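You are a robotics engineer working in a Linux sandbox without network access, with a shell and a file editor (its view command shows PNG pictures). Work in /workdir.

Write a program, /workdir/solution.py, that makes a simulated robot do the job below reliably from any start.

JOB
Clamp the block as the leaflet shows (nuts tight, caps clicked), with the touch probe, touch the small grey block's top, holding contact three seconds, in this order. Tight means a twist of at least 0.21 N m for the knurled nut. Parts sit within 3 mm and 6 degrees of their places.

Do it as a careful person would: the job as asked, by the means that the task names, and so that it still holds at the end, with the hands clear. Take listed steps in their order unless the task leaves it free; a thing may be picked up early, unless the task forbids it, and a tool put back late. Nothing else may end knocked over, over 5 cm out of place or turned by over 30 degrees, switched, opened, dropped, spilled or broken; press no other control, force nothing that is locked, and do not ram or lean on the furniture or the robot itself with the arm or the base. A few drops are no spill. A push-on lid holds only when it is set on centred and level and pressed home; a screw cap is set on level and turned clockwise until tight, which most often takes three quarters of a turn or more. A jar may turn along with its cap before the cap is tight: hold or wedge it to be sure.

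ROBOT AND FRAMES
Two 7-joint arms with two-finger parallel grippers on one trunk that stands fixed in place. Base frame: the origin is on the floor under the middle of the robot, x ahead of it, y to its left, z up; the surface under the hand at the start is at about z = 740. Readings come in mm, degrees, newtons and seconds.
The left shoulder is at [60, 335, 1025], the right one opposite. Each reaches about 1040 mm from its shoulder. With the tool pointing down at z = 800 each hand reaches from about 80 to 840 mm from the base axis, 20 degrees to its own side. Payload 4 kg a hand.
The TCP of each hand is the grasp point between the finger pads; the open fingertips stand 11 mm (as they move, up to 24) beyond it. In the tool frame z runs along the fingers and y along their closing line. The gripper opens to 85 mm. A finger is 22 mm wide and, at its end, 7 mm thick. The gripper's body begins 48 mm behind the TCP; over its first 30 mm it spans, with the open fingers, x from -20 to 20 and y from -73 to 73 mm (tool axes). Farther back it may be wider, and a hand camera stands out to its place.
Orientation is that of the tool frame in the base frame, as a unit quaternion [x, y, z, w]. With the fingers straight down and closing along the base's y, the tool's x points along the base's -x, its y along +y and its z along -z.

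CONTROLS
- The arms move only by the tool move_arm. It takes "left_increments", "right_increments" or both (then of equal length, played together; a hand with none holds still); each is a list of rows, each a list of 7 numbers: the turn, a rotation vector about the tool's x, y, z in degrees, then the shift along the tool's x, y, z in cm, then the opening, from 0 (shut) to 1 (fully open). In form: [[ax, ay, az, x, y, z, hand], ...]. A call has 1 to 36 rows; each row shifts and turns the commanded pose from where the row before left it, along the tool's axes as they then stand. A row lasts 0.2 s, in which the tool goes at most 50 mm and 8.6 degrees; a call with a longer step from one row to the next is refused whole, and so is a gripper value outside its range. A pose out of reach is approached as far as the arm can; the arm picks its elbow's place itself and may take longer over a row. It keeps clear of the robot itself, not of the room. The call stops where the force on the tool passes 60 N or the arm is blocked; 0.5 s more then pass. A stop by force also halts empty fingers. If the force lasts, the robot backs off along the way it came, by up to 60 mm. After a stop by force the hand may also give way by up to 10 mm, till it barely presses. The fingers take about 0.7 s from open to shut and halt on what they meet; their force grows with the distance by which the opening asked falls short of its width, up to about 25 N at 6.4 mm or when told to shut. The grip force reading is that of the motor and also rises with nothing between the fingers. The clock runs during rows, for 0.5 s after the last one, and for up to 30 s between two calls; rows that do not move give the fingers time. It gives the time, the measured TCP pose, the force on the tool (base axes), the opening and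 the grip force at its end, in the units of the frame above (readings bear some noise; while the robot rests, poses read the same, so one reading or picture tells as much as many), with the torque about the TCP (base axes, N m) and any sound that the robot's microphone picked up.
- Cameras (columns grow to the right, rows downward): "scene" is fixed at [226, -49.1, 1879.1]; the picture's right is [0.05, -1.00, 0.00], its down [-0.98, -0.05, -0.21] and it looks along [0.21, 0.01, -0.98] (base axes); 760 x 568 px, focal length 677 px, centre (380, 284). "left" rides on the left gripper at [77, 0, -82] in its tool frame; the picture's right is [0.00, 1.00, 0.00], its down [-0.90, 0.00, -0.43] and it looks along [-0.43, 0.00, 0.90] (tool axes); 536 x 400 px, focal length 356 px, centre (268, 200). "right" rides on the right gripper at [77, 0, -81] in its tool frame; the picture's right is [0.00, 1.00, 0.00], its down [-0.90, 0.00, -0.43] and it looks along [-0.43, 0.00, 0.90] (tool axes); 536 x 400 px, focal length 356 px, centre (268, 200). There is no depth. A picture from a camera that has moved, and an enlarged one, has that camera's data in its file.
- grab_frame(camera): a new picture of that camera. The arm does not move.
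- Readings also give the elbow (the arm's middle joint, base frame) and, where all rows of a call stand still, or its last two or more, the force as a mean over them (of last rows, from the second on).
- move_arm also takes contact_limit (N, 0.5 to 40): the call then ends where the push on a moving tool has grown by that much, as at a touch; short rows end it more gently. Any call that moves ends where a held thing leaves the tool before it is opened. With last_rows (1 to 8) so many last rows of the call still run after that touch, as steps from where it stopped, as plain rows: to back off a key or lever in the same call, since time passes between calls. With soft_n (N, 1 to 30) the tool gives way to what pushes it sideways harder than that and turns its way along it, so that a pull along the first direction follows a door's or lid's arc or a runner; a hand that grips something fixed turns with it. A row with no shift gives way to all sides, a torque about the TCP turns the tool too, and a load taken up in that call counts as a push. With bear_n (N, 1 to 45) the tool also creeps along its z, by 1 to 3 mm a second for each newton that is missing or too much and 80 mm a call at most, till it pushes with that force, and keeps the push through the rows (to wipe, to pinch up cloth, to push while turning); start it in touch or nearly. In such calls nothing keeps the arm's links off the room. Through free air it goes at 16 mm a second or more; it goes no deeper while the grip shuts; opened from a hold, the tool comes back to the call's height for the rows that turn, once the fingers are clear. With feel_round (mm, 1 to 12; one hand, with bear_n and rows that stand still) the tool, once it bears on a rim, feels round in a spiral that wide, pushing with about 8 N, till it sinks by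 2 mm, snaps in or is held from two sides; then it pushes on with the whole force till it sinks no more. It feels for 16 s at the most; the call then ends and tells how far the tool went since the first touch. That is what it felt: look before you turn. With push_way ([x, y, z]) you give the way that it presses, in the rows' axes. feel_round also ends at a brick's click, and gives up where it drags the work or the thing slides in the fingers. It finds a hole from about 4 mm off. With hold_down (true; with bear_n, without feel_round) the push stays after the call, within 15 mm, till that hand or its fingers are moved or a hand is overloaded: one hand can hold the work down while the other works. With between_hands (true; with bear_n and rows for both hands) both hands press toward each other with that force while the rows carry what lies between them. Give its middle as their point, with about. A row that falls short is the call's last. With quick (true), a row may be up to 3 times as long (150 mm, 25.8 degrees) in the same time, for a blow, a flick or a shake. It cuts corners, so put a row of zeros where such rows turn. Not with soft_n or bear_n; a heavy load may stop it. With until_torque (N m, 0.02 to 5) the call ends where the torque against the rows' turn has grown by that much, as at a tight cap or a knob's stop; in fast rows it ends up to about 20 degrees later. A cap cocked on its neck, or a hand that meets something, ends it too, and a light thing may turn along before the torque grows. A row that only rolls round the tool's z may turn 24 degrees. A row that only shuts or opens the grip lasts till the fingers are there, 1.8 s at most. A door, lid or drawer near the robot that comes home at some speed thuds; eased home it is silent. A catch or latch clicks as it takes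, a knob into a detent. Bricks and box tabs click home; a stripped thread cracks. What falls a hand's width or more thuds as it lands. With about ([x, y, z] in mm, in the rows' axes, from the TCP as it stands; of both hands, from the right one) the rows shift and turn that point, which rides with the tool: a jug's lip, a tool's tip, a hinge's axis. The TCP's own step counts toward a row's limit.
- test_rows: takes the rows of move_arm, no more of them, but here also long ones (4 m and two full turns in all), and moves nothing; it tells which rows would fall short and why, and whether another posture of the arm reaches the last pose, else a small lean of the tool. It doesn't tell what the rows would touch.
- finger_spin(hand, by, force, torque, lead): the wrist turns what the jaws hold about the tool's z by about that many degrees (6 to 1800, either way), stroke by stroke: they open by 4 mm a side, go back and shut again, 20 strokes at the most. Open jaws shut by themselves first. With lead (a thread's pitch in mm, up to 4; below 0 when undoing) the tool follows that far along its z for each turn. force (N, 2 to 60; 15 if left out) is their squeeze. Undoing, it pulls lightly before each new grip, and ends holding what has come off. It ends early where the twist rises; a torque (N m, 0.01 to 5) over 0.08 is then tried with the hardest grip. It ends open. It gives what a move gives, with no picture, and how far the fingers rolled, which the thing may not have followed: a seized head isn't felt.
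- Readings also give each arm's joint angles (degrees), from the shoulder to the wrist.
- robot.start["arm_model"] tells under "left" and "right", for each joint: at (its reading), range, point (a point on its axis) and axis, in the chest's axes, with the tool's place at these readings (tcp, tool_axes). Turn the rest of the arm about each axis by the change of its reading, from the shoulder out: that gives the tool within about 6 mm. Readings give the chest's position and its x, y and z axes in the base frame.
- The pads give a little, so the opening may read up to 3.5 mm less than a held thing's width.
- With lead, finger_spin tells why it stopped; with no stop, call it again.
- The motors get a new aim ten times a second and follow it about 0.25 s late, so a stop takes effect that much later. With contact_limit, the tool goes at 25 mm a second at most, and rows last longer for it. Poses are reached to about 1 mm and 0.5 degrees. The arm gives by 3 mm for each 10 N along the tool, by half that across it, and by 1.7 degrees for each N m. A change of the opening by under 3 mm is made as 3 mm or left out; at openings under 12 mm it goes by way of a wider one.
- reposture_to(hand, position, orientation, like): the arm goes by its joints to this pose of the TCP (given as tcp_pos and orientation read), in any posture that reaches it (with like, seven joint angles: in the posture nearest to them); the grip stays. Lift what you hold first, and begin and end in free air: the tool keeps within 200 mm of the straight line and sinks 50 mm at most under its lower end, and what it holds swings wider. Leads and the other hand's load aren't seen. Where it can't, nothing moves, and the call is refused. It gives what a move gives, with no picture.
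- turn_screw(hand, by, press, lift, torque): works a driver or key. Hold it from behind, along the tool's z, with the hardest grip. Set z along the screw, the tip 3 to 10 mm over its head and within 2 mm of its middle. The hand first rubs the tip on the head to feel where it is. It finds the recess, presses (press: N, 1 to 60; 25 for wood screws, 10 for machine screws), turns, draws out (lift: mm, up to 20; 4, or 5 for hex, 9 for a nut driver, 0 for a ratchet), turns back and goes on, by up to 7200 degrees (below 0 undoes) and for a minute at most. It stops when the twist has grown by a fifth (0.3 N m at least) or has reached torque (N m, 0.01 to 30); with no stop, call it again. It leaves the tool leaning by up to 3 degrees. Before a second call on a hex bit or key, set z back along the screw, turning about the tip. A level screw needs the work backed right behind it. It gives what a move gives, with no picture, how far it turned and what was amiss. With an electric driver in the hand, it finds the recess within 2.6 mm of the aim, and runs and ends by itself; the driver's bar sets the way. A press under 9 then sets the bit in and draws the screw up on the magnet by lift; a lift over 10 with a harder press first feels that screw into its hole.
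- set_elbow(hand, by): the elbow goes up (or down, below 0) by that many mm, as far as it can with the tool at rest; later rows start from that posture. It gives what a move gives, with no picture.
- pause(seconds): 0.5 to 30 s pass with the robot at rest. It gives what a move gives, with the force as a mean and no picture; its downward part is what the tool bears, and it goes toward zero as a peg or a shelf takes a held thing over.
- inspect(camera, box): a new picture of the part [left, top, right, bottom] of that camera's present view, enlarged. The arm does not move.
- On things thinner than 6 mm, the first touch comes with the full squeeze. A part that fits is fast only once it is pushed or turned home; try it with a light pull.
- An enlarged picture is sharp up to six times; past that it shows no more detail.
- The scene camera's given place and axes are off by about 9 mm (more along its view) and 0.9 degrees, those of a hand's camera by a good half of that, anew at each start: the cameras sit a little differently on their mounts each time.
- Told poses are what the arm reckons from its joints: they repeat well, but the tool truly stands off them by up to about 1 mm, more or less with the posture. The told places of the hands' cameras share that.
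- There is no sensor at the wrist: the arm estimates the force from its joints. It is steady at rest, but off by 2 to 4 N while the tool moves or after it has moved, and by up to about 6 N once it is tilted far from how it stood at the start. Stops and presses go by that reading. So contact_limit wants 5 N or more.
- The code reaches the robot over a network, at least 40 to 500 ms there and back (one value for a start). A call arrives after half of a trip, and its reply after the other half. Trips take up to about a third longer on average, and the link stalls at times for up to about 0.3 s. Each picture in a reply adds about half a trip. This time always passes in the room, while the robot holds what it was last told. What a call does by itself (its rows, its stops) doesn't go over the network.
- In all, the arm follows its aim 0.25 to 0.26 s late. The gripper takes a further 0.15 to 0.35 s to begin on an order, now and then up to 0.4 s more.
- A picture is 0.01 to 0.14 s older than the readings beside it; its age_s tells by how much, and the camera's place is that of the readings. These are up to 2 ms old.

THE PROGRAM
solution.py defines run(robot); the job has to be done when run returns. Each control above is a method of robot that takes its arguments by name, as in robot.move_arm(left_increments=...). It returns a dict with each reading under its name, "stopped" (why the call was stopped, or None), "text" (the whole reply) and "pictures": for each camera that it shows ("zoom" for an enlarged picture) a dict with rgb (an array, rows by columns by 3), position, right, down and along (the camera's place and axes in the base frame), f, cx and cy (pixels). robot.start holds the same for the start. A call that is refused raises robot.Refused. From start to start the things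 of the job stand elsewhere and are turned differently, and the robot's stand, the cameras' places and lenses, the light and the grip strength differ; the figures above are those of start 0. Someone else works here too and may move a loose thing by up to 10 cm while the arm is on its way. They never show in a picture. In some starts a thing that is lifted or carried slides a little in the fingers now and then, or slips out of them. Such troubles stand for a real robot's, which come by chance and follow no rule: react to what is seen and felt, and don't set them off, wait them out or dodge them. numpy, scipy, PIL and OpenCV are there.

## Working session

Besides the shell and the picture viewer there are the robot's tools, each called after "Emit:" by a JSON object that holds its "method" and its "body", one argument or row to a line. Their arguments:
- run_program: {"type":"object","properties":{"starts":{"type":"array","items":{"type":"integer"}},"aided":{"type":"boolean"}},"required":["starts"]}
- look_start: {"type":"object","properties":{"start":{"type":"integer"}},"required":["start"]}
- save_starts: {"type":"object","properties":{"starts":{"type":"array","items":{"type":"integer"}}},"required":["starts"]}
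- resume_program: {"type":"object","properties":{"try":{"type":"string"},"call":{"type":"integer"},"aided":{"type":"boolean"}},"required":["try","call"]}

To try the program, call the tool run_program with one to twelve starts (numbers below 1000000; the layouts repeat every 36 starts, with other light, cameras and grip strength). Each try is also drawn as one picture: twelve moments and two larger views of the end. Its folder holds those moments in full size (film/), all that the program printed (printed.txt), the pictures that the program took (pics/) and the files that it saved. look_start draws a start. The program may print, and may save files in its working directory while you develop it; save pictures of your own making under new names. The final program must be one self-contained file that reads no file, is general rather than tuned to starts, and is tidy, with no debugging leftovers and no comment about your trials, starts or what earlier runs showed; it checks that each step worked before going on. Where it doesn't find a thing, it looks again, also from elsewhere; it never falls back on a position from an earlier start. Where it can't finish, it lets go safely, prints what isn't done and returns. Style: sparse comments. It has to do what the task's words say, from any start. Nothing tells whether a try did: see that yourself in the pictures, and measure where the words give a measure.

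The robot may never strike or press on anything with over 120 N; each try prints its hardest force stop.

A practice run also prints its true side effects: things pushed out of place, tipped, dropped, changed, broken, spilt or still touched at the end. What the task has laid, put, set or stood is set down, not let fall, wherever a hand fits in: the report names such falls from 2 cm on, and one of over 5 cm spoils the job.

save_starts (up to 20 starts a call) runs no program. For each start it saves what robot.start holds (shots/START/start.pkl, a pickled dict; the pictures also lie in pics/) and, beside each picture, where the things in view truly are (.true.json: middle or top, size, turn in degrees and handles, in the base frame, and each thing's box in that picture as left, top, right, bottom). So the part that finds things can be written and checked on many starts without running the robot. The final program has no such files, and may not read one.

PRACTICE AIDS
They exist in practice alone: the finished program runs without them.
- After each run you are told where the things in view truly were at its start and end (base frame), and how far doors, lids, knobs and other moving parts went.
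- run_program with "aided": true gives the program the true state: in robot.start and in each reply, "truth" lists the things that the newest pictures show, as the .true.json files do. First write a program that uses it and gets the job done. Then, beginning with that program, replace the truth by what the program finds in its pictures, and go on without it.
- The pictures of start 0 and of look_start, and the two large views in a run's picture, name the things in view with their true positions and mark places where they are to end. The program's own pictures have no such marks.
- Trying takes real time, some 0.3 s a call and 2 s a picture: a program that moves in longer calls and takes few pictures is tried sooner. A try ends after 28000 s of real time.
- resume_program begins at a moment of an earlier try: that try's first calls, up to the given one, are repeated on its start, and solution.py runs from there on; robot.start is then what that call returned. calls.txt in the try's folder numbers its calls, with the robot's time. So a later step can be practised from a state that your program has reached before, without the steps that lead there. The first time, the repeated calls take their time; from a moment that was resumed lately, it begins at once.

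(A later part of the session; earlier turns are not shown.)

```bash
cd /workdir; cat build.py; cat ed.py; cat src/a_geom.py src/b_shapes.py src/c_view.py
```

```text
import glob,sys,re
src=''.join(open(f).read() for f in sorted(glob.glob('/workdir/src/*.py')))
open('/workdir/sol.py','w').write(src)
final=''.join(l for l in src.splitlines(True) if not l.rstrip().endswith('#dev'))
open('/workdir/final.py','w').write(final)
import sys
def sub(f,a,b,n=1):
    p='/workdir/src/'+f; s=open(p).read()
    assert s.count(a)>=1,(f,a[:60])
    assert n==0 or s.count(a)==n,(f,a[:60],s.count(a))
    open(p,'w').write(s.replace(a,b))
def between(f,a,b,new):
    """replace from the start of a up to (not including) b"""
    p='/workdir/src/'+f; s=open(p).read()
    i=s.index(a); j=s.index(b,i+1) if b else len(s)
    open(p,'w').write(s[:i]+new+s[j:])
"""Builds the clamping fixture from its leaflet, then touches the block with the probe.

Lengths are in mm and angles in degrees. A pose is a 4 x 4 matrix in the base frame.
"""
import copy
import itertools
import re
from collections import namedtuple
from functools import cached_property, lru_cache

import cv2
import numpy as np
from scipy import ndimage
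from scipy.optimize import least_squares
from scipy.spatial import ConvexHull
from scipy.spatial.transform import Rotation

X, Y, Z = np.eye(3)
SIDES = ("left", "right")


def unit(v):
    return v / max(np.linalg.norm(v), 1e-12)


def turn(axis, degrees):
    x, y, z = unit(np.asarray(axis, float))
    k = np.array([[0, -z, y], [z, 0, -x], [-y, x, 0]])
    a = np.radians(degrees)
    return np.eye(3) + np.sin(a) * k + (1 - np.cos(a)) * k @ k


def from_rotvec(degrees):
    return turn(degrees, np.linalg.norm(degrees))


def to_rotvec(rot):
    v = np.array([rot[2, 1] - rot[1, 2], rot[0, 2] - rot[2, 0], rot[1, 0] - rot[0, 1]]) / 2
    cos = (np.trace(rot) - 1) / 2
    if cos < -0.9:
        return Rotation.from_matrix(rot).as_rotvec(degrees=True)
    return unit(v) * np.degrees(np.arctan2(np.linalg.norm(v), cos))


def angle(a, b):
    return np.degrees(np.arccos(np.clip(unit(a) @ unit(b), -1, 1)))


def swing(a, b):
    """The shortest rotation that takes direction a to direction b."""
    axis = np.cross(a, b)
    if np.linalg.norm(axis) < 1e-9:
        axis = np.cross(a, X if abs(unit(a)[0]) < 0.9 else Y)
    return turn(axis, angle(a, b))


def pose(position=(0, 0, 0), rot=np.eye(3)):
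    m = np.eye(4)
    m[:3, :3], m[:3, 3] = rot, position
    return m


def inverse(m):
    return pose(-m[:3, :3].T @ m[:3, 3], m[:3, :3].T)


def apply(m, points):
    return np.asarray(points, float) @ m[:3, :3].T + m[:3, 3]


def shifted(m, by):
    return pose(m[:3, 3] + by, m[:3, :3])


def nudge(six):
    return pose(six[:3], from_rotvec(np.asarray(six[3:6])))


def blend(a, b, share):
    rot = from_rotvec(share * to_rotvec(b[:3, :3] @ a[:3, :3].T)) @ a[:3, :3]
    return pose(a[:3, 3] + share * (b[:3, 3] - a[:3, 3]), rot)


def apart(a, b):
    return np.linalg.norm(a[:3, 3] - b[:3, 3]), np.linalg.norm(to_rotvec(a[:3, :3] @ b[:3, :3].T))


def heading(v):
    return np.degrees(np.arctan2(v[1], v[0]))


def wrap(degrees, period=360):
    return (degrees + period / 2) % period - period / 2


def circle(count):
    a = np.arange(count) * 2 * np.pi / count
    return np.c_[np.cos(a), np.sin(a), np.zeros(count)]


def downward(yaw):
    """Fingers straight down; yaw is the heading of the side that carries the camera."""
    return turn(Z, yaw) @ np.diag([1.0, -1.0, -1.0])



# ---------------------------------------------------------------- shapes

class Piece:
    """A convex solid of one colour."""

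    def __init__(self, colour, corners):
        self.colour, self.corners = colour, corners
        self.hull = ConvexHull(corners)
        self.planes = np.unique(self.hull.equations.round(5), axis=0)

    def edge_samples(self, spacing):
        """Rows of point, direction, the normals on both sides and length."""
        rows = []
        for i, neighbours in enumerate(self.hull.neighbors):
            for k, j in enumerate(neighbours):
                one, other = self.hull.equations[[i, j], :3]
                if j > i and one @ other < 0.9999:
                    a, b = self.corners[np.delete(self.hull.simplices[i], k)]
                    length = np.linalg.norm(b - a)
                    count = max(1, round(length / spacing))
                    rows += [np.r_[a + (b - a) * (n + 0.5) / count, (b - a) / length, one, other, length / count]
                             for n in range(count)]
        return np.array(rows)

    def face_samples(self, spacing):
        """Rows of point and normal, spread evenly over the surface."""
        a, b, c = self.corners[self.hull.simplices].transpose(1, 0, 2)
        total = np.cumsum(np.linalg.norm(np.cross(b - a, c - a), axis=1) / 2)
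        face = np.searchsorted(total, np.arange(spacing ** 2 / 2, total[-1], spacing ** 2))
        shares = np.arange(1, len(face) + 1)[:, None] * [0.7549, 0.5698] % 1
        shares = np.where(shares.sum(1, keepdims=True) > 1, 1 - shares, shares)
        points = a[face] + shares[:, :1] * (b - a)[face] + shares[:, 1:] * (c - a)[face]
        return np.c_[points, self.hull.equations[face, :3]]

    def blocks(self, points, eye):
        """Which of the lines from points to eye pass through the piece."""
        outside = points @ self.planes[:, :3].T + self.planes[:, 3] + 0.02
        rate = (eye - points) @ self.planes[:, :3].T + 1e-9
        share = -outside / rate
        return np.where(rate < 0, share, 0).max(1) < np.where(rate > 0, share, 1).min(1)


def lathe(colour, *profile, at=(0, 0, 0), sides=24):
    """A round piece from pairs of height and radius."""
    return Piece(colour, np.concatenate([circle(sides) * radius + Z * z + at for z, radius in profile]))


def box(colour, x, y, z):
    return Piece(colour, np.array(list(itertools.product(x, y, z)), float))


def prism(colour, section, y):
    """A piece whose section in x and z is drawn out along y."""
    return Piece(colour, np.array([(x, side, z) for x, z in section for side in y], float))


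def mouth(z, radius, at=(0, 0, 0)):
    """The opening of a bore, as a film on the face at height z."""
    return lathe(None, (z - 0.06, radius), (z + 0.06, radius), at=at, sides=16)


class Shape:
    """A kind of thing, as it stands when it is assembled; turns is its symmetry about z (0 if round)."""

    def __init__(self, name, pieces, turns=0, spacing=3.0):
        self.name, self.pieces, self.turns, self.spacing = name, pieces, turns, spacing
        self.solids = [piece for piece in pieces if piece.colour]
        self.corners = np.concatenate([piece.corners for piece in self.solids])
        self.middle = (self.corners.min(0) + self.corners.max(0)) / 2
        self.radius = np.linalg.norm(self.corners - self.middle, axis=1).max()
        self.height = self.corners[:, 2].max()
        self.colours = list(dict.fromkeys(piece.colour for piece in self.solids))

    @cached_property
    def edges(self):
        return np.concatenate([piece.edge_samples(self.spacing) for piece in self.pieces])

    @cached_property
    def faces(self):
        rows = [piece.face_samples(1.3 * self.spacing) for piece in self.solids]
        return np.concatenate([np.c_[r, np.full(len(r), self.colours.index(piece.colour))]
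                               for r, piece in zip(rows, self.solids)])

    def distance(self, points):
        """About how far points are outside the shape; below 0 inside."""
        return np.min([(points @ piece.planes[:, :3].T + piece.planes[:, 3]).max(1) for piece in self.solids], 0)

    def blocks(self, points, eye):
        return np.any([piece.blocks(points, eye) for piece in self.pieces], 0)

    def seen_from(self, eye):
        """The edge samples that an eye sees, each with a weight, and the face samples."""
        sight = eye - self.edges[:, :3]
        one, other = self.edges[:, 6:9], self.edges[:, 9:12]
        fronts = (np.sum(sight * one, 1) > 0).astype(int) + (np.sum(sight * other, 1) > 0)
        bend = 1 - np.sum(one * other, 1)
        edges = np.c_[self.edges, np.where(fronts == 1, 1, np.minimum(bend, 0.8))]
        edges = edges[((fronts == 1) | ((fronts == 2) & (bend > 0.2))) & (edges[:, 12] > 0.3)]
        faces = self.faces[np.sum((eye - self.faces[:, :3]) * self.faces[:, 3:6], 1) > 0]
        if len(self.pieces) > 1:
            clear = ~self.blocks(np.r_[edges[:, :3], faces[:, :3]], eye)
            edges, faces = edges[clear[:len(edges)]], faces[clear[len(edges):]]
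        return edges, faces

    @lru_cache(maxsize=20000)
    def seen_along(self, direction):
        """As seen_from, for a rounded direction."""
        return self.seen_from(self.middle + 400 * unit(np.array(direction) + [0.01, 0.02, 0.03]))


class Thing:
    """A shape at a pose; match (up to 1) and score tell how well the pictures bear it out.

    failed lists the arms and closing lines that did not get hold of it.
    """

    def __init__(self, shape, where):
        self.shape, self.pose, self.match, self.score = shape, where, 1.0, 0.0
        self.examined, self.failed = False, []

    @cached_property
    def middle(self):
        return apply(self.pose, self.shape.middle)

    @property
    def corners(self):
        return apply(self.pose, self.shape.corners)

    @property
    def tilt(self):
        return angle(self.pose[:3, 2], Z)

    def moved(self, by):
        thing = Thing(self.shape, shifted(self.pose, by))
        thing.match, thing.score = self.match, self.score
        return thing

    def distance(self, point):
        return self.shape.distance(apply(inverse(self.pose), point)[None])[0]

    def blocks(self, points, eye):
        back = inverse(self.pose)
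        return self.shape.blocks(apply(back, points), apply(back, eye))


BENCH_Z = 740.0
PLATE_THICKNESS = 18.0
PITCH = 35.0
HOLE_RADIUS = 5.3
HOLES = np.array([(i * PITCH, j * PITCH, 0) for i in range(-2, 3) for j in range(-3, 4) if (i, abs(j)) != (0, 2)])
STUD_HEIGHT = 58.0
STEM_LENGTH = 15.0
RACK_HOLES = [(-73, y, 0) for y in (-69, -23, 23, 69)] + [(-27, y, 0) for y in (-69, -23)]
RACK_PEGS = [(21, y, 0) for y in (-69, -23, 23, 69)] + [(-27, y, 0) for y in (23, 69)]

PLATE = Shape("fixture plate", [box("steel", (-90, 90), (-125, 125), (-PLATE_THICKNESS, 0)),
                                box("steel", (-12, 12), (-147, 147), (-PLATE_THICKNESS, -10))], 2, 12)
HOLE = Shape("hole", [lathe("black", (-0.1, HOLE_RADIUS), (0, HOLE_RADIUS), sides=12)])
STUD = Shape("stud", [lathe("steel", (0, 4), (STUD_HEIGHT - 0.9, 4), (STUD_HEIGHT, 3.1), sides=16)], 0, 4)
RACK = Shape("parts rack", [box("grey", (-88, 88), (-86, 86), (0, 18))]
             + [mouth(18, HOLE_RADIUS, at) for at in RACK_HOLES], 1, 12)
PEG = Shape("peg", [lathe("steel", (0, 3.5), (16, 3.5), sides=8)])
BOSS = Shape("boss", [lathe("steel", (0, 7.5), (7, 7.5), sides=12)])
RAILS = Shape("rail rack", [box("grey", (-72, 72), (-64, 64), (0, 4))]
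              + [box("grey", (-68, 68), (y - 3.5, y + 3.5), (4, 12)) for y in (-20, 20)], 2, 10)
HOLDER = Shape("probe holder", [lathe("grey", (0, 30), (6.5, 30)), lathe("grey", (6.5, 19), (54, 19)), mouth(54, 14)], 0, 7)
CAN = Shape("can", [lathe("pale", (0, 28), (96, 28)), mouth(96, 24)], 0, 7)

PIN = Shape("locating pin", [lathe("black", (0, 4), (1.1, 5), (STEM_LENGTH, 5)),
                             lathe("black", (STEM_LENGTH, 8), (35, 8), (41, 6))])
POST = Shape("heel post", [lathe("red", (0, 3.7), (1.3, 5), (STEM_LENGTH, 5)),
                           lathe("red", (STEM_LENGTH, 9), (15.5, 9.5), (26.2, 9.5), (26.7, 9))])
BUSH = Shape("brass bush", [lathe("brass", (0, 8.3), (0.5, 8.8), (10.9, 8.8), (11.4, 8.3)), mouth(0, 5), mouth(11.4, 5)])
WASHER = Shape("washer", [lathe("steel", (0, 10.9), (0.4, 11.3), (3.6, 11.3), (4, 10.9)), mouth(0, 5), mouth(4, 5)])
NUT = Shape("knurled nut", [lathe("black", (0, 8.7), (6, 8.7)), lathe("black", (6, 15.2), (15.4, 15.2), (16, 14.6)),
                            mouth(0, 5.1), mouth(16, 5.1)], 0, 4)
CAP = Shape("spatter cap", [lathe("yellow", (0, 8), (13, 8), (16, 5)), mouth(0, 6)])
STRAP = Shape("strap clamp", [prism("blue", [(-46, 0), (-46, 11.8), (14, 11.8), (32, 3.8), (32, 0)], (-11, 11)),
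                              mouth(0, 4.9), mouth(11.8, 4.9)], 1, 5)
COPPER = Shape("copper plate", [box("copper", (-60, 60), (-26, 26), (0, 6))], 2, 7)
BLOCK = Shape("grey block", [box("grey", (-60, 60), (-25.8, 25.8), (0, 6)), box("grey", (-20, 20), (-10, 10), (6, 40)),
                             box("grey", (-13.4, 13.4), (-7.3, 7.3), (40, 54)), box("grey", (-20, 20), (-10, 10), (54, 62))], 2, 7)
PROBE = Shape("touch probe", [lathe("copper", (0, 1.8), (24.5, 12), (30, 12)), lathe("black", (30, 12.7), (98, 12.7)),
                              box("yellow", (-12.6, 12.6), (-16.6, 16.6), (98, 122.4))], 2, 6)


# ---------------------------------------------------------------- pictures

HUES = {"red": (6, 18, 0.3), "copper": (44, 16, 0.22), "gold": (77, 15, 0.25), "blue": (232, 35, 0.2)}
SHADED = {"yellow": "gold", "brass": "gold", "steel": "pale", "grey": "pale"}


def ramp(values, low, high):
    return np.clip((values - low) / (high - low), 0, 1)


def mat_tone(rgb):
    """The logarithm of the green mat's colour in a picture, which sets white balance and exposure."""
    tone = np.log(cv2.blur(np.asarray(rgb, np.float32), (7, 7)) + 4).reshape(-1, 3)
    green = tone[:, 1] - (tone[:, 0] + tone[:, 2]) / 2
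    likely = tone[(green > 0.06) & (green < 0.2) & (tone[:, 0] - tone[:, 1] < -0.02) & (tone[:, 1] > 4)]
    return np.median(likely if len(likely) else tone, 0)


class View:
    """A picture with its camera; fix (on the mount) and shift (in the room) correct the told camera.

    free is 0 where the picture shows the hand or a thing that is already known, and plain is 1 where it shows
    the furniture.
    """

    def __init__(self, picture, fix=np.eye(4), shift=np.zeros(3), mat=None):
        self.rgb = np.ascontiguousarray(picture["rgb"], np.uint8)
        axes = np.array([picture["right"], picture["down"], picture["along"]], float).T
        u, _, vt = np.linalg.svd(axes)
        self.told = pose(picture["position"], u @ vt)
        self.f = float(picture["f"])
        self.centre = np.array([picture["cx"], picture["cy"]], float) - 0.5
        self.size = np.array(self.rgb.shape[1::-1])
        self.free = np.ones(self.rgb.shape[:2], np.float32)
        self.plain = np.zeros(self.rgb.shape[:2], np.float32)
        self.softness = 0.7 if self.f < 500 else 1.0
        self.mat = mat
        self.correct(fix, shift)

    def correct(self, fix, shift=np.zeros(3)):
        self.pose = shifted(self.told @ fix, shift)
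        self.eye = self.pose[:3, 3]

    def resampled(self, factor, corner, size):
        move = np.array([[factor, 0, -corner[0]], [0, factor, -corner[1]]])
        rgb = self.rgb if factor > 0.8 else cv2.GaussianBlur(self.rgb, (0, 0), 0.4 / factor)
        right, down, along = self.pose[:3, :3].T
        cx, cy = self.centre * factor - corner + 0.5
        part = View(dict(rgb=cv2.warpAffine(rgb, move, size, borderMode=cv2.BORDER_REPLICATE), position=self.eye,
                         right=right, down=down, along=along, f=self.f * factor, cx=cx, cy=cy), mat=self.mat)
        part.free, part.plain = (cv2.warpAffine(mask, move, size) for mask in (self.free, self.plain))
        part.softness = max(0.7, self.softness * factor)
        return part

    def without(self, things):
        """The view with some more things struck from it."""
        view = copy.copy(self)
        view.free = self.free * ~self.outline(things, 1)
        return view

    def halved(self):
        return self.resampled(0.5, np.zeros(2), self.size // 2)

    def around(self, point, radius, scale=np.inf):
        """The part of the picture round a point, with at most scale pixels to the mm."""
        factor = min(1.0, scale / self.scale(point))
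        half = 1.25 * radius * self.scale(point) * factor + 5
        low = np.floor(np.clip(self.project(point) * factor - half, -4, self.size * factor - 4))
        high = np.ceil(np.clip(self.project(point) * factor + half, low + 8, self.size * factor + 4))
        return self.resampled(factor, low, (high - low).astype(int))

    def project(self, points):
        local = (np.asarray(points, float) - self.eye) @ self.pose[:3, :3]
        return self.centre + self.f * local[..., :2] / np.maximum(local[..., 2:], 1.0)

    def ray(self, pixels):
        flat = (np.asarray(pixels, float) - self.centre) / self.f
        return np.concatenate([flat, np.ones_like(flat[..., :1])], -1) @ self.pose[:3, :3].T

    def at_height(self, pixels, z):
        rays = self.ray(pixels)
        return self.eye + rays * (z - self.eye[2]) / rays[..., 2:]

    def behind(self, x):
        """A mask of where the picture shows the bench's plane beyond x."""
        return self.at_height(np.indices(self.size).T, BENCH_Z)[..., 0] > x

    def scale(self, points):
        return self.f / np.maximum((points - self.eye) @ self.pose[:3, 2], 1.0)

    def sample(self, pixels, image):
        grid = np.asarray(pixels, np.float32)
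        if grid.size == 0:
            return np.zeros(grid.shape[:-1] + image.shape[2:], np.float32)
        values = cv2.remap(image, grid if grid.ndim == 3 else grid.reshape(1, -1, 2), None, cv2.INTER_LINEAR)
        return values.reshape(grid.shape[:-1] + image.shape[2:])

    def shows(self, pixels):
        return self.sample(pixels, self.free) > 0.99

    def level(self, image, grid, z):
        """An image laid out on a grid at height z."""
        axes = np.c_[Y * grid.step, X * grid.step, np.r_[grid.low, z] - self.eye]
        lens = np.array([[self.f, 0, self.centre[0]], [0, self.f, self.centre[1]], [0, 0, 1]])
        return cv2.warpPerspective(image, lens @ self.pose[:3, :3].T @ axes, grid.shape[::-1],
                                   flags=cv2.INTER_LINEAR | cv2.WARP_INVERSE_MAP)

    def outline(self, things, grow=0):
        """A mask of the things' silhouettes."""
        mask = np.zeros(self.free.shape, np.uint8)
        for thing in things:
            for piece in thing.shape.solids:
                corners = apply(thing.pose, piece.corners)
                if self.scale(corners).min() < self.f / 5:
                    pixels = np.clip(self.project(corners), -3000, 3000)
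                    cv2.fillConvexPoly(mask, cv2.convexHull(np.round(pixels * 8).astype(np.int32)), 1, shift=3)
        return cv2.dilate(mask, disc(grow).astype(np.uint8)) > 0

    @cached_property
    def light(self):
        return cv2.transform(self.rgb.astype(np.float32), np.full((1, 3), 1 / 3))

    @cached_property
    def contrast(self):
        """Lightness and two hues, weighted so that a step in any of them counts alike."""
        mix = np.array([[1 / 3, 1 / 3, 1 / 3], [1, -1, 0], [0, -1, 1]], np.float32)
        return cv2.transform(cv2.GaussianBlur(cv2.log(self.rgb + np.float32(25)), (0, 0), 0.6), mix)

    def edge_ways(self, blur):
        """Cosine and sine of twice each pixel's edge direction, near 0 where there is no edge."""
        dx, dy = (cv2.Sobel(self.contrast, -1, *order, scale=1 / 8) for order in ((1, 0), (0, 1)))
        xx, yy, xy = (cv2.GaussianBlur(cv2.transform(a * b, np.ones((1, 3))), (0, 0), blur)
                      for a, b in ((dx, dx), (dy, dy), (dx, dy)))
        return np.array([xx - yy, 2 * xy]) / (xx + yy + 0.05 ** 2)

    @cached_property
    def tones(self):
        """Lightness against the mat; redness, yellowness and vividness against neutral grey; hue; greenness."""
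        logs = cv2.split(cv2.log(cv2.GaussianBlur(self.rgb + np.float32(4), (0, 0), 0.7)))
        r, g, b = (channel - float(mat) for channel, mat in zip(logs, self.mat))
        red, yellow = r - g - 0.11, g - b + 0.10
        vivid, hue = cv2.cartToPolar(red, yellow, angleInDegrees=True)
        return (r + g + b) / 3, red, yellow, vivid, hue, ramp(yellow - red, 0.05, 0.15) * ramp(red, 0.0, -0.05)

    def likeness(self, colour):
        """How well each pixel fits a named colour, from 0 to 1."""
        light, red, yellow, vivid, hue, green = self.tones
        if colour in HUES:
            middle, width, least = HUES[colour]
            return ramp(np.abs(wrap(hue - middle)), 1.3 * width, 0.6 * width) * ramp(vivid, 0.7 * least, 1.2 * least)
        if colour in ("brass", "yellow"):
            pure = ramp(vivid + 0.55 * light, 0.68, 0.92)
            return self.likeness("gold") * (0.35 + 0.65 * (pure if colour == "yellow" else 1 - pure))
        pale = ramp(vivid, 0.3, 0.2)
        if colour == "pale":
            return pale * (1 - 0.6 * green)
        if colour == "black":
            return ramp(vivid, 0.45, 0.3) * np.maximum(ramp(light, -0.75, -1.15), (1 - green) * ramp(light, -0.1, -0.3))
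        if colour == "grey":
            return pale * np.maximum((1 - green) * ramp(light, 0.45, 0.25), ramp(light, -0.6, -0.9))
        if colour == "steel":
            return pale * (1 - green) * ramp(light, -0.45, 0.1)
        if colour == "paper":
            return pale * ramp(yellow, 0.02, 0.06) * ramp(red, -0.04, 0.0) * ramp(light, -0.1, 0.05)
        wood = ramp(np.abs(hue - 56), 16, 10) * ramp(vivid, 0.25, 0.35) * ramp(light, 0.4, 0.2)
        return np.maximum(green * ramp(vivid, 0.35, 0.25) * ramp(light, -1.0, -0.7), wood)

    def evidence(self, colour):
        """From 1 where a thing of this colour shows to -1 where none can be."""
        return (self.likeness(colour) * (2 - self.plain * (colour in ("black", "grey"))) - 1) * self.free


def strike(views, things, grow=1):
    for view in views:
        view.free[view.outline(things, grow)] = 0


def disc(radius):
    n = int(np.ceil(radius))
    y, x = np.mgrid[-n:n + 1, -n:n + 1]
    return (np.hypot(x, y) <= radius).astype(np.float32)


class Grid:
    """A level raster over the bench; rows run along x and columns along y."""

    def __init__(self, low, high, step):
        self.low, self.step = np.array(low, float), step
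        self.shape = tuple(np.ceil((np.array(high) - self.low) / step).astype(int))

    def points(self, z):
        cells = np.stack(np.indices(self.shape), -1)
        return np.concatenate([self.low + cells * self.step, np.full(self.shape + (1,), z)], -1)

    def cell(self, xy):
        return (np.asarray(xy)[..., :2] - self.low) / self.step

    def place(self, cell):
        return self.low + np.asarray(cell) * self.step
```

```bash
cd /workdir; cat src/c_zrelief.py src/d_plate.py src/e_fit.py src/g_hand.py
```

```text
class Relief:
    """The height of the highest thing over each cell of a grid."""

    def __init__(self, things, grid):
        self.grid, self.heights = grid, np.full(grid.shape, BENCH_Z, np.float32)
        for thing in things:
            for piece in thing.shape.solids:
                self.add(piece, thing.pose)

    def add(self, piece, where):
        corners = apply(where, piece.corners)
        cells = self.grid.cell(corners)
        low = np.maximum(np.floor(cells.min(0)).astype(int), 0)
        high = np.minimum(np.ceil(cells.max(0)).astype(int) + 1, self.grid.shape)
        if np.any(high <= low):
            return
        inside = np.zeros(high - low, np.uint8)
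        cv2.fillConvexPoly(inside, cv2.convexHull(np.round((cells - low)[:, ::-1] * 16).astype(np.int32)), 1, shift=4)
        x, y = (self.grid.low[k] + np.arange(low[k], high[k]) * self.grid.step for k in (0, 1))
        top = np.full(inside.shape, corners[:, 2].max())
        for a, b, c, d in piece.planes @ inverse(where):
            if c > 0.15:
                top = np.minimum(top, (-d - a * x[:, None] - b * y) / c)
        patch = self.heights[low[0]:high[0], low[1]:high[1]]
        np.maximum(patch, top, out=patch, where=inside > 0)

    def drill(self, holes):
        for hole in holes:
            column, row = np.round(self.grid.cell(hole[:3, 3])[::-1] * 16).astype(int)
            cv2.circle(self.heights, (column, row), int(16 * HOLE_RADIUS / self.grid.step), BENCH_Z, -1, shift=4)
        return self

    def widened(self, by):
        """The relief with everything on it wider by so many mm; below 0, narrower."""
        other = Relief([], self.grid)
        other.heights = (cv2.dilate if by > 0 else cv2.erode)(self.heights, disc(abs(by) / self.grid.step + 0.3).astype(np.uint8))
        return other

    def at(self, points):
        rows, columns = (np.clip(((points[..., k] - self.grid.low[k]) / self.grid.step + 0.5).astype(int), 0, self.grid.shape[k] - 1)
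                         for k in (0, 1))
        return self.heights[rows, columns]

    def above(self, points):
        """How far the lowest of the points is above the relief."""
        return (points[..., 2] - self.at(points)).min(-1)

    def under(self, thing):
        """How far a thing would have to sink to rest on the relief."""
        return self.above(apply(thing.pose, thing.shape.edges[:, :3]))

# ---------------------------------------------------------------- the fixture plate

LATTICE_SCALES = (1.0, 0.96, 1.04, 0.92, 1.08)


def dark_spots(view, grid, z):
    """How much each cell of a level grid looks like a hole, from 0 to 1."""
    light = np.log(view.level(view.light, grid, z) + 8)
    wide, core = disc(8 / grid.step).astype(np.uint8), disc(3 / grid.step)
    depth = cv2.filter2D(cv2.morphologyEx(light, cv2.MORPH_CLOSE, wide) - light, -1, core / core.sum())
    return np.clip(depth, 0, 0.6) / 0.6 * cv2.erode(view.level(view.free, grid, z), wide)


def find_plate(view):
    """The plate's pose from the lattice of its holes, and the share of holes that agree."""
    z = BENCH_Z + PLATE_THICKNESS
    grid = Grid((200, -500), (950, 600), 2.0)
    dark = dark_spots(view, grid, z)
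    dark = (dark + cv2.dilate(dark, np.ones((3, 3), np.uint8))) / 2
    between = np.array([(i * PITCH, j * PITCH, 0) for i in np.arange(-1.5, 2) for j in np.arange(-2.5, 3)])
    n = int(140 / grid.step)
    best = (-1, None)
    for yaw, scale in itertools.product(np.arange(-15, 15.1, 1.5), LATTICE_SCALES):
        lattice = np.zeros((2 * n + 1, 2 * n + 1), np.float32)
        for spots, weight in ((HOLES, 1), (between, -1)):
            cells = np.round(scale * spots @ turn(Z, yaw).T / grid.step).astype(int) + n
            lattice[cells[:, 0], cells[:, 1]] = weight / len(HOLES)
        score = cv2.filter2D(dark, -1, lattice, borderType=cv2.BORDER_CONSTANT)
        cell = np.unravel_index(score.argmax(), score.shape)
        if score[cell] > best[0]:
            best = (score[cell], pose([*grid.place(cell), z], turn(Z, yaw)))
    return best[1], best[0]


def snap_to_lattice(view, plate):
    """Where the plate's holes are for a camera that is not yet corrected: less than half a pitch from their places."""
    grid = Grid(plate[:2, 3] - 170, plate[:2, 3] + 170, 1.0)
    dark = dark_spots(view, grid, plate[2, 3])
    moves = np.array([(i, j, 0) for i in range(-16, 17) for j in range(-16, 17)])
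    best = (-1, None)
    for scale, yaw in itertools.product(LATTICE_SCALES, (0, -1, 1, -2, 2)):
        places = apply(plate @ pose(rot=turn(Z, yaw)), scale * HOLES)
        cells = np.round(grid.cell(places + moves[:, None])).astype(int)
        score = dark[cells[..., 0], cells[..., 1]].sum(1)
        if score.max() > best[0] + 0.1:
            best = (score.max(), places + moves[score > score.max() - 0.2].mean(0))
    return best[1]


def hole_pixel(view, centre):
    """Where the rim of the hole near centre is in the picture, or None if it is covered."""
    spokes, radii = circle(24), np.arange(2.0, 9.01, 0.125)
    for _ in range(3):
        pixels = view.project(centre + spokes[:, None] * radii[:, None])
        if not view.shows(pixels).all():
            return None
        profile = view.sample(pixels, view.light)
        slope = ndimage.gaussian_filter1d(profile, 5 / max(view.scale(centre), 1), axis=1, order=1)
        weight = np.maximum(slope - 0.6 * slope.max(1, keepdims=True), 0) + 1e-9
        rim = weight @ radii / weight.sum(1)
        fit = np.linalg.lstsq(np.c_[spokes[:, :2], np.ones(24)], rim, rcond=None)[0]
        centre = centre + [fit[0], fit[1], 0]
    rough = np.abs(rim - np.c_[spokes[:, :2], np.ones(24)] @ fit).max()
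    if rough > 0.6 or not 0.7 < fit[2] / HOLE_RADIUS < 1.15 or profile[:, :8].mean() > 0.75 * profile[:, -8:].mean():
        return None
    return view.project(centre)


def plate_holes(view, places):
    found = [(hole, hole_pixel(view, place)) for hole, place in zip(HOLES, places)]
    found = [(hole, pixel) for hole, pixel in found if pixel is not None]
    return np.array([f[0] for f in found]).reshape(-1, 3), np.array([f[1] for f in found]).reshape(-1, 2)


def calibrate(views, plate):
    """The camera's correction on its mount and the plate's pose, from views of the plate's holes."""
    state = np.r_[np.zeros(6), plate[:3, 3], heading(plate[:3, 0])]
    for first in (True, False):
        seen = []
        for view in views:
            view.correct(nudge(state[:6]))
            guess = pose(state[6:9], turn(Z, state[9]))
            holes, pixels = plate_holes(view, snap_to_lattice(view, guess) if first else apply(guess, HOLES))
            if len(holes) >= 6:
                seen.append((view, holes, pixels))
        if len(seen) < 4:
            return None

        def residuals(x):
            fix, where, out = nudge(x[:6]), pose(x[6:9], turn(Z, x[9])), [0.02 * x[:3]]
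            for view, holes, pixels in seen:
                view.correct(fix)
                out.append(((view.project(apply(where, holes)) - pixels) / view.scale(x[6:9])).ravel())
            return np.concatenate(out)
        result = least_squares(residuals, state, loss="soft_l1", f_scale=0.4)
        state = result.x
    if np.std(result.fun) > 0.7:
        return None
    return nudge(state[:6]), pose(state[6:9], turn(Z, state[9]))


def plate_error(view, plate):
    """How far from its place the plate's holes appear in a view, or None if too few show."""
    holes, pixels = plate_holes(view, apply(plate, HOLES))
    if len(holes) < 3:
        return None
    points = apply(plate, holes)

    def residuals(move):
        return np.r_[((view.project(points + move) - pixels) / view.scale(points)[:, None]).ravel(), 0.2 * move[2]]
    return least_squares(residuals, np.zeros(3), loss="soft_l1", f_scale=0.2).x


# ---------------------------------------------------------------- fitting shapes to pictures

LOOSE = (20, 20, 20, 30, 30, 30)
LEVEL = (20, 20, 20, 0, 0, 30)
STANDING = (20, 20, 0.03, 0, 0, 30)


def edge_lines(view, where, edges):
    """Points, pixels, picture normals and lengths as seen, of edge samples."""
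    points = apply(where, edges[:, :3])
    pixels = view.project(points)
    along = view.project(points + 0.1 * edges[:, 3:6] @ where[:3, :3].T) - pixels
    size = np.linalg.norm(along, axis=1) + 1e-9
    normals = along[:, ::-1] * [1, -1] / size[:, None]
    return points, pixels, normals, edges[:, 12] * size * 10 / view.scale(points)


def unhidden(points, view, others):
    clear = view.shows(view.project(points))
    if others and len(points):
        centre = points.mean(0)
        sight, spread = unit(centre - view.eye), np.linalg.norm(points - centre, axis=1).max()
        middles = np.array([other.middle for other in others]) - view.eye
        for other, off in zip(others, np.linalg.norm(np.cross(middles, sight), axis=1)):
            if off < other.shape.radius + spread:
                clear &= ~other.blocks(points - 0.7 * sight, view.eye)
    return clear


def edge_offsets(view, pixels, normals, reach, soft):
    """For each edge sample, how many pixels along its normal the picture's edge lies, and its strength."""
    step = max(0.5, reach / 12)
    span = np.arange(-np.ceil(reach / step) - 3, np.ceil(reach / step) + 4) * step
    profile = view.sample(pixels[:, None] + normals[:, None] * span[:, None], view.contrast)
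    slope = ndimage.gaussian_filter1d(profile, max(1.0, soft / step), axis=1, order=1)
    strength = np.linalg.norm(slope, axis=2) * max(step, soft)
    inner = strength[:, 1:-1]
    peaks = (inner >= strength[:, :-2]) & (inner > strength[:, 2:])
    worth = peaks * inner * np.exp(-(span[1:-1] / reach) ** 2)
    at, rows = worth.argmax(1) + 1, np.arange(len(pixels))
    before, top, after = strength[rows, at - 1], strength[rows, at], strength[rows, at + 1]
    shift = np.clip(0.5 * (before - after) / np.minimum(before - 2 * top + after, -1e-6), -0.5, 0.5)
    return span[at] + shift * step, top * peaks[rows, at - 1]


def refine(thing, views, others=(), reaches=(3, 2, 1.2, 0.7, 0.5), slack=LOOSE, axes=np.eye(3)):
    """The pose that lays the thing's edges on those of the pictures.

    slack tells how far its middle may go along the given axes and how far it may turn about them.
    """
    shape, where, moved = thing.shape, thing.pose, np.zeros(6)
    prior = 1 / np.maximum(slack, 1e-3) ** 2
    views = [view.around(thing.middle, shape.radius + 8) for view in views]
    for reach in reaches:
        middle, rows = apply(where, shape.middle), []
        for view in views:
            edges = shape.seen_from(apply(inverse(where), view.eye))[0]
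            points, pixels, normals, lengths = edge_lines(view, where, edges)
            scale = view.scale(middle)
            offsets, strength = edge_offsets(view, pixels, normals, max(2.0, reach * scale), view.softness)
            planes = np.c_[normals, np.sum(normals * (view.centre - pixels), 1) / view.f] @ view.pose[:3, :3].T
            error = 0.1 + 0.5 / scale
            weights = unhidden(points, view, others) * lengths * edges[:, 13] / shape.spacing / (1 + (0.03 / (strength + 1e-6)) ** 2)
            rows.append(np.c_[planes @ axes, np.radians(np.cross(points - middle, planes)) @ axes,
                              offsets / view.scale(points), weights / error ** 2,
                              np.full(len(points), max(0.4 * reach, 0.6 / scale))])
        rows = np.concatenate(rows)
        jacobian, offsets, weights, tolerance = rows[:, :6], *rows[:, 6:].T
        step = np.zeros(6)
        for widen in (2, 1.4, 1, 1):
            trust = weights / (1 + ((offsets - jacobian @ step) / (widen * tolerance)) ** 2) ** 2 / 4
            step = np.linalg.solve(jacobian.T * trust @ jacobian + np.diag(prior),
                                   jacobian.T @ (trust * offsets) - prior * moved)
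        moved += step
        where = pose(middle + axes @ step[:3], from_rotvec(axes @ step[3:])) @ shifted(where, -middle)
    return Thing(shape, where)


class Witness:
    """One picture's evidence for a shape near a point, with edges blurred for a search in steps of that many mm.

    Of a shaded thing, as between the fingers, the lightness tells nothing.
    """

    WAYS = np.array([[np.cos(a), np.sin(a)] for a in np.arange(8) * np.pi / 4], np.float32)

    def __init__(self, view, shape, point, reach, step=0.0, shaded=False):
        self.shape, self.rough = shape, step > 0
        self.view = view = view.around(point, shape.radius + reach, 2.4 / step if step else min(2.0, 90 / shape.radius))
        ways = view.edge_ways(max(0.7, 0.7 * step * view.scale(point)))
        edges = (np.tensordot(self.WAYS, ways, 1) - np.float32(0.3)) * view.free
        colours = [SHADED.get(colour, colour) for colour in shape.colours] if shaded else shape.colours
        layers = np.concatenate([edges, [view.evidence(colour) for colour in colours], [view.free]])
        self.margin = int(2 * reach * view.scale(point)) + 2
        self.layers = np.pad(layers, [(0, 0)] + [(2 * self.margin,) * 2] * 2)

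    def template(self, where, others=()):
        """The layers, places and weights of the shape's samples, with the shape at where."""
        view, shape = self.view, self.shape
        sight = unit(view.eye - apply(where, shape.middle)) @ where[:3, :3]
        edges, faces = (shape.seen_along(tuple(np.round(sight * 8))) if self.rough
                        else shape.seen_from(apply(inverse(where), view.eye)))
        if others:
            edges, faces = (rows[unhidden(apply(where, rows[:, :3]), view, others)] for rows in (edges, faces))
        _, pixels, normals, lengths = edge_lines(view, where, edges)
        ways = np.round(np.arctan2(normals[:, 1], normals[:, 0]) * 8 / np.pi) % 8
        areas = np.maximum(faces[:, 3:6] @ sight, 0) * 2.5 * shape.spacing ** 2 / shape.radius
        pixels = np.concatenate([pixels, view.project(apply(where, faces[:, :3]))])
        pixels = np.round(np.clip(pixels, -self.margin, view.size + self.margin - 1)) + 2 * self.margin
        return (np.concatenate([ways, 8 + faces[:, 6]]).astype(int), (pixels @ [1, self.layers.shape[2]]).astype(int),
                np.concatenate([lengths * edges[:, 13], areas]).astype(np.float32))

    def shifts(self, point, moves):
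        """The unlike shifts in the layers that some moves from point make, and which of them each move makes."""
        shifts = np.round(np.clip(self.view.project(point + moves) - self.view.project(point), -self.margin, self.margin))
        return np.unique((shifts @ [1, self.layers.shape[2]]).astype(int), return_inverse=True)

    def weigh(self, where, shifts, same):
        """The evidence, in mm of edge, for the shape at where after each move."""
        layers, places, weights = self.template(where)
        return (self.layers.take(layers * self.layers[0].size + places + shifts[:, None]) @ weights)[same]

    def verdict(self, where, others):
        """The evidence for the shape at where, and the most there could be."""
        layers, places, weights = self.template(where, others)
        return (self.layers.take(layers * self.layers[0].size + places) @ weights,
                self.layers[-1].take(places) @ (weights * np.where(layers < 8, 0.7, 1)))


def best_views(views, point, radius, count):
    """The views that show most of the place round point, from ways as different as can be."""
    rim = point + radius * np.r_[circle(8), [[0, 0, 0]] * 4]
    worth = {view: view.shows(view.project(rim)).mean() * min(view.scale(point), 2) ** 0.5 for view in views}
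    chosen = []
    while len(chosen) < count and worth and max(worth.values()) > 0.1:
        chosen.append(max(worth, key=worth.get))
        del worth[chosen[-1]]
        for view in worth:
            worth[view] *= min(1, 0.3 + angle(view.eye - point, chosen[-1].eye - point) / 30)
    return chosen


def judge(thing, witnesses, others=()):
    score, most = np.sum([witness.verdict(thing.pose, others) for witness in witnesses], 0)
    thing.match, thing.score = score / (most + thing.shape.radius), score / len(witnesses)
    return thing


def scan(shape, views, point, rotations, spread, step, allowed=None):
    """For each rotation the best of the allowed places for the shape's middle near point, the likeliest first."""
    witnesses = [Witness(view, shape, point, max(spread) + 2, step) for view in views]
    moves = np.stack(np.meshgrid(*[np.arange(-(r // step), r // step + 1) * step for r in spread]), -1).reshape(-1, 3)
    moves = moves[allowed(point + moves)] if allowed else moves
    shifts = [witness.shifts(point, moves) for witness in witnesses]
    found = []
    for rot in rotations if len(moves) else []:
        where = pose(point - rot @ shape.middle, rot)
        score = sum(witness.weigh(where, *shift) for witness, shift in zip(witnesses, shifts)) / len(views)
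        found.append(Thing(shape, shifted(where, moves[score.argmax()])))
        found[-1].score = score.max()
    return likeliest(found)


def likeliest(things):
    return sorted(things, key=lambda thing: -thing.score)


def unlike(things, count, degrees, distance=np.inf):
    """The first so many things that differ from each other by that turn or that distance."""
    kept = []
    for thing in things:
        if len(kept) < count and all(turned(thing.shape, thing.pose, other.pose) > degrees
                                     or np.linalg.norm(thing.middle - other.middle) > distance for other in kept):
            kept.append(thing)
    return kept


def levelled(thing):
    """The thing turned about its middle so that its z is plumb."""
    up = Z if thing.tilt < 90 else -Z
    return Thing(thing.shape, pose(thing.middle, swing(thing.pose[:3, 2], up)) @ shifted(thing.pose, -thing.middle))


def polish(guesses, views, tries, ground, others=(), reach=4.0):
    """The best of some unlike guesses once they are refined; a thing is likelier to stand level and to rest on the ground."""
    shape, fits = guesses[0].shape, []
    witnesses = [Witness(view, shape, guesses[0].middle, 16) for view in views]
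    parts = [witness.view for witness in witnesses]
    reaches = np.array([1, 0.7, 0.5, 0.35, 0.25]) * reach

    def enter(thing, bonus):
        judge(thing, witnesses, others)
        credit = bonus - 0.04 * np.clip(abs(ground.under(thing)) - 1.5, 0, 8)
        thing.score += credit * abs(thing.score)
        thing.match += credit * abs(thing.match)
        fits.append(thing)
    for guess in unlike(guesses, tries, 32):
        if abs(guess.pose[2, 2]) > 0.85:
            level = refine(levelled(guess), parts, others, reaches[:3], LEVEL)
            drop = ground.under(level)
            if abs(drop) < 9:
                enter(refine(Thing(shape, shifted(level.pose, -drop * Z)), parts, others, reaches[1:], STANDING), 0.08)
            if abs(drop) > 2:
                enter(level, 0.04)
        if abs(guess.pose[2, 2]) < 0.999 or shape.turns:
            enter(refine(guess, parts, others, reaches), 0.0)
    best = likeliest(fits)[0]
    return best.moved(-ground.under(best) * Z) if -2 < ground.under(best) < 0 else best


def turned(shape, one, other):
    """The angle between two poses of a shape, its symmetries aside."""
    if shape.turns == 0:
        between = angle(one[:3, 2], other[:3, 2])
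        return min(between, 180 - between) if shape in (BUSH, WASHER) else between
    return min(apart(one @ pose(rot=turn(Z, 360 * k / shape.turns)), other)[1] for k in range(shape.turns))


@lru_cache(maxsize=None)
def attitudes(shape):
    """Rotations from which a fit finds any way that the shape may lie."""
    if shape is PROBE:
        return [turn(Z, yaw) @ turn(Y, 90 + pitch) @ turn(Z, roll)
                for yaw in range(0, 360, 12) for pitch in (0, -15, 15) for roll in (0, 90)]
    if shape.turns:
        leans = [np.eye(3)] + [turn(axis, 13 * way) for axis in (X, Y) for way in (-1, 1)] * (shape in (BLOCK, STRAP))
        return [turn(Z, yaw) @ lean for yaw in range(0, 360 // shape.turns, 10) for lean in leans]
    rings = [(0, 1), (25, 8), (48, 14), (72, 20), (90, 24), (110, 16), (132, 12), (155, 8), (180, 1)]
    rings = rings[:5] if shape in (BUSH, WASHER) else rings
    return [turn(Z, 360 * k / count) @ turn(Y, tilt) for tilt, count in rings for k in range(count)]


@lru_cache(maxsize=None)
def tumbles(shape):
    """Rotations near to any way that a large part may have fallen."""
    tilts = np.arange(0, 91 if shape is COPPER else 181, 18)
    rolls = np.arange(0, 360 / shape.turns, 60 if shape is PROBE else 18)
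    return [turn(Z, yaw) @ turn(Y, tilt) @ turn(Z, roll - yaw) for tilt in tilts for roll in rolls
            for yaw in np.linspace(0, 360, max(1, round(20 * np.sin(np.radians(tilt)))), endpoint=False)]


def wobbles(rot, degrees):
    """A rotation, and that rotation turned either way about each axis."""
    return [from_rotvec(np.array(by)) @ rot for by in itertools.product((0, -degrees, degrees), repeat=3)]


# ---------------------------------------------------------------- the gripper

CAMERA_TILT = 25.55
MOUNT = pose((77.0, 0.0, -81.4), turn(Y, -CAMERA_TILT) @ turn(Z, 90))
FULL_GAP = 85.0
EMPTY_GAP = 3.0
PAD_WIDTH = 22.0


def fingertip(gap):
    """How far the fingertips stand beyond the TCP at this opening."""
    return 24.4 - 57.15 + np.sqrt(57.15 ** 2 - (gap / 2 - 5.2) ** 2)


def finger_pieces(gap):
    tip, pieces = fingertip(gap), []
    pad = [(0, 0, 11), (7, 0, 11), (11, 7, 11), (13.5, 24, 11), (14, 38, 11), (0, 38, 11)]
    link = [(0, 37, 14), (15, 36, 14), (28, 43, 19.5), (33, 52, 19.5), (0, 50, 19.5)]
    for side in (-1, 1):
        for section, extra in ((pad, []), (link, [(max(65, 59 + gap / 6), -62, 19.5), (20, -62, 19.5)])):
            rows = [(gap / 2 + out, tip - back, half) for out, back, half in section] + extra
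            pieces.append(Piece("black", np.array([(x * half, side * y, z) for y, z, half in rows for x in (-1, 1)])))
    return pieces


@lru_cache(maxsize=None)
def fingers(gap):
    return Shape("fingers", finger_pieces(gap), spacing=2.3)


HAND_BODY = Shape("hand", [
    box("black", (-20, 20), (-73, 73), (-85, -62)), box("black", (-20, 20), (-40, 40), (-105, -47)),
    box("black", (-57, -20), (-20, 20), (-118, -81)), lathe("black", (-150, 40), (-90, 40), sides=12),
    prism("black", [(30, -118), (66, -93), (88, -81), (98, -103), (75, -118)], (-24, 24)),
    box("black", (30, 78), (-46, 46), (-168, -136)), lathe("black", (-340, 60), (-150, 50), sides=12)], spacing=7)
```

```bash
cd /workdir; cat src/h_arm.py;
```

```text
# ---------------------------------------------------------------- arms

class Mishap(Exception):
    """A step did not go as meant; the work can go on from a new look."""


class Chain:
    """An arm as shoulder, elbow and wrist, with the elbow straight up.

    Its angles are the wrist's bearing, the bends of shoulder and elbow, and the wrist's twist, bend and roll.
    """

    def __init__(self, start, side):
        model = start["arm_model"][side]
        shoulder, elbow, wrist = np.array(model["point"])[[1, 3, 5]]
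        links = np.array([elbow - shoulder, wrist - elbow, model["tcp"] - wrist])
        axes = np.array(model["axis"])
        self.shoulder = apply(pose(start["chest position"], np.array(start["chest axes"]).T), shoulder)
        self.upper, self.fore, self.hand = np.linalg.norm(links, axis=1)
        self.signs = np.sign([axes[0, 2], 1, 1, axes[4] @ links[1], 1, axes[6] @ links[2]])

    def angles(self, tools):
        tools = np.reshape(tools, (-1, 4, 4))
        wrist = tools[:, :3, 3] - self.hand * tools[:, :3, 2] - self.shoulder
        reach, bearing = np.linalg.norm(wrist, axis=1), np.arctan2(wrist[:, 1], wrist[:, 0])
        bend = np.arccos(np.clip((reach ** 2 - self.upper ** 2 - self.fore ** 2) / (2 * self.upper * self.fore), -1, 1))
        lean = np.arccos(wrist[:, 2] / reach) - np.arctan2(self.fore * np.sin(bend), self.upper + self.fore * np.cos(bend))
        rot = Rotation.from_euler("ZY", np.c_[bearing, lean + bend]).inv().as_matrix() @ tools[:, :3, :3]
        return np.degrees(np.c_[bearing, lean, bend, np.arctan2(rot[:, 1, 2], rot[:, 0, 2]),
                                np.arccos(np.clip(rot[:, 2, 2], -1, 1)), np.arctan2(-rot[:, 2, 1], rot[:, 2, 0])])

    def joints(self, tool):
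        return np.insert(self.angles(tool)[0] * self.signs, 2, 0)

    def strain(self, tools):
        """How awkward each pose is for the arm; infinite where it is out of reach."""
        angles, inward = self.angles(tools), -np.sign(self.shoulder[1])
        elbow, twist, bend, roll = np.abs(angles[:, 2:]).T
        across = inward * np.reshape(tools, (-1, 4, 4))[:, 1, 3]
        within = ((inward * angles[:, 0] < 80) & (elbow > 13) & (elbow < 135) & (twist < 115) & (bend > 12) & (bend < 108)
                  & (roll < 152) & (across < 240))
        return np.where(within, 2 * ramp(elbow, 35, 13) + 2 * ramp(bend, 30, 12) + ramp(twist, 45, 115)
                        + (roll / 120) ** 2 + 3 * ramp(across, 80, 240), np.inf)

    @staticmethod
    def turning(first, last, shares):
        """The tool's rotations on the way between two sets of angles."""
        a = first + np.outer(shares, last - first)
        rot = Rotation.from_euler("ZY", np.c_[a[:, 0], a[:, 1] + a[:, 2]], degrees=True)
        return (rot * Rotation.from_euler("ZYZ", a[:, 3:] + [0, 0, 180], degrees=True)).as_matrix()


def waypoints(start, targets, step, degrees):
    path = [start]
    for target in targets:
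        origin = path[-1]
        distance, rotation = apart(origin, target)
        count = max(1, int(np.ceil(max(distance / step, rotation / degrees))))
        path += [blend(origin, target, (i + 1) / count) for i in range(count)]
    return path


def looking(point, distance, yaw=0.0, lean=0.0):
    """The tool pose whose camera sees point from that distance, leaning toward the heading yaw."""
    rot = turn(Z, yaw) @ turn(Y, lean - CAMERA_TILT) @ downward(0) @ MOUNT[:3, :3]
    return pose(point - distance * rot[:, 2], rot) @ inverse(MOUNT)


class Arm:
    """One arm with its hand camera. Its poses are given in the frame that its pictures agree on."""

    def __init__(self, robot, side):
        self.robot, self.side = robot, side
        self.sign = 1 if side == "left" else -1
        self.chain = Chain(robot.start, side)
        self.lens = robot.start["pictures"][side]
        self.fix, self.shift, self.levers = np.eye(4), np.zeros(3), []
        self.mat = mat_tone(self.lens["rgb"])
        self.read(robot.start)
        self.resync()
        self.locate(View(self.lens))
        self.opening = min(self.gap, FULL_GAP)
        self.settled, self.missed, self.load, self.heard = True, (0, 0), None, ""

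    def read(self, reply):
        def get(name):
            return np.array(reply[f"{self.side}_{name}"], float)
        self.reply = reply
        self.told = pose(get("tcp_pos"), Rotation.from_quat(get("orientation")).as_matrix())
        self.force, self.torque, self.gap = get("contact_force"), get("ft_torque"), float(get("finger_gap"))

    def send(self, control, **options):
        """Runs a control; returns why it was stopped, or None."""
        try:
            self.read(getattr(self.robot, control)(**options))
        except self.robot.Refused as refusal:
            raise Mishap(f"{control} was refused: {refusal}")
        self.heard += "".join(line for line in self.reply["text"].splitlines() if line.startswith("heard"))
        return self.reply["stopped"]

    def call(self, control, **options):
        """Runs a control that leaves the arm wherever it ends."""
        stopped = self.send(control, hand=self.side, **options)
        self.resync()
        return stopped

    def bearing(self, seconds):
        """The mean upward force on the tool over a time at rest."""
        self.send("pause", seconds=seconds)
        return self.force[2]

    def angles(self):
        """The chain's angles, with the wrist's roll counted as far as it is truly wound."""
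        angles, roll = self.chain.angles(self.aim)[0], self.reply[f"{self.side}_joint angles"][6] * self.chain.signs[5]
        return np.r_[angles[:5], roll + wrap(angles[5] - roll)]

    def locate(self, view):
        """Splits the camera's told place, seen from the TCP, into its mount on the hand and a level bias of the readings."""
        self.levers.append(np.c_[self.told[:3, :3], X, Y, (view.told - self.told)[:3, 3]])
        rows = np.concatenate(self.levers + [0.2 * np.eye(6)[3:5]])
        fit = np.linalg.lstsq(rows[:, :5], rows[:, 5], rcond=None)[0]
        self.mount, self.bias = pose(fit[:3], MOUNT[:3, :3]), np.r_[fit[3:], 0]

    @property
    def offset(self):
        return self.shift + self.bias

    @property
    def now(self):
        return shifted(self.told, self.offset)

    @property
    def aim(self):
        return shifted(self.told_aim, self.offset)

    def resync(self):
        self.told_aim = self.told.copy()

    def down(self):
        """Straight down, in the tool's axes."""
        return (-Z @ self.now[:3, :3]).tolist()

    def on_track(self):
        return self.missed[0] < 6 and self.missed[1] < 1.5

    def glide(self, *targets, step=45.0, degrees=8.0, gap=None, rest=0, **options):
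        """Moves in straight lines through targets; returns why it was stopped, or None."""
        if gap is not None:
            self.opening = float(np.clip(gap, 0, FULL_GAP))
        path = waypoints(self.aim, targets or [self.aim], step, degrees)
        path += [path[-1]] * rest
        steps = [inverse(a) @ b for a, b in zip(path, path[1:])]
        rows = [[*map(float, to_rotvec(m[:3, :3])), *map(float, m[:3, 3] / 10), self.opening / FULL_GAP] for m in steps]
        self.settled = rest > 0 or not targets
        for first in range(0, len(rows), 36):
            stopped = self.send("move_arm", **{f"{self.side}_increments": rows[first:first + 36]}, **options)
            self.told_aim = shifted(path[min(first + 36, len(rows))], -self.offset)
            if self.load and (self.gap < EMPTY_GAP or "left the tool" in (stopped or "")):
                self.resync()
                raise Mishap(f"{self.load.shape.name}: slipped out of the hand")
            if stopped:
                self.resync()
                return stopped
        if "bear_n" in options:
            self.resync()
        elif rest and not options:
            self.missed = apart(self.told, self.told_aim)
            self.told_aim = blend(self.told_aim, self.told, 0.7 if self.on_track() else 1.0)
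        return None

    def reposture(self, target):
        told = shifted(target, -self.offset)
        self.call("reposture_to", position=told[:3, 3].tolist(), like=self.chain.joints(target).tolist(),
                  orientation=Rotation.from_matrix(told[:3, :3]).as_quat().tolist())
        self.settled = False

    def camera(self):
        """A blank view from the hand's camera, for telling what would be seen where."""
        told = shifted(self.told, self.bias) @ self.mount
        blank = dict(self.lens, position=told[:3, 3], right=told[:3, 0], down=told[:3, 1], along=told[:3, 2])
        return View(blank, self.fix, self.shift)

    def look(self, point=None, radius=0.0):
        """A picture from the hand's camera, enlarged round point if one is given."""
        if not self.settled:
            self.glide()
        if point is None:
            picture = self.robot.grab_frame(camera=self.side)["pictures"][self.side]
        else:
            whole = self.camera()
            half = np.clip(radius * whole.scale(point) / whole.size[1], 1 / 12, 0.5) * whole.size
            middle = np.clip(whole.project(point), half, whole.size - half)
            box = [int(round(v)) for v in (*(middle - half), *(middle + half))]
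            picture = self.robot.inspect(camera=self.side, box=box)["pictures"]["zoom"]
        view = View(picture)
        view.gap = self.gap
        self.locate(view)
        return self.adopt(view)

    def adopt(self, view):
        """Gives a view what is known of this camera, and masks the fingers in it."""
        view.correct(self.fix, self.shift)
        view.mat = self.mat
        view.free[:] = 1
        strike([view], [Thing(fingers(round(view.gap, 1)), shifted(view.told @ inverse(self.mount), self.shift))], 3)
        return view
```

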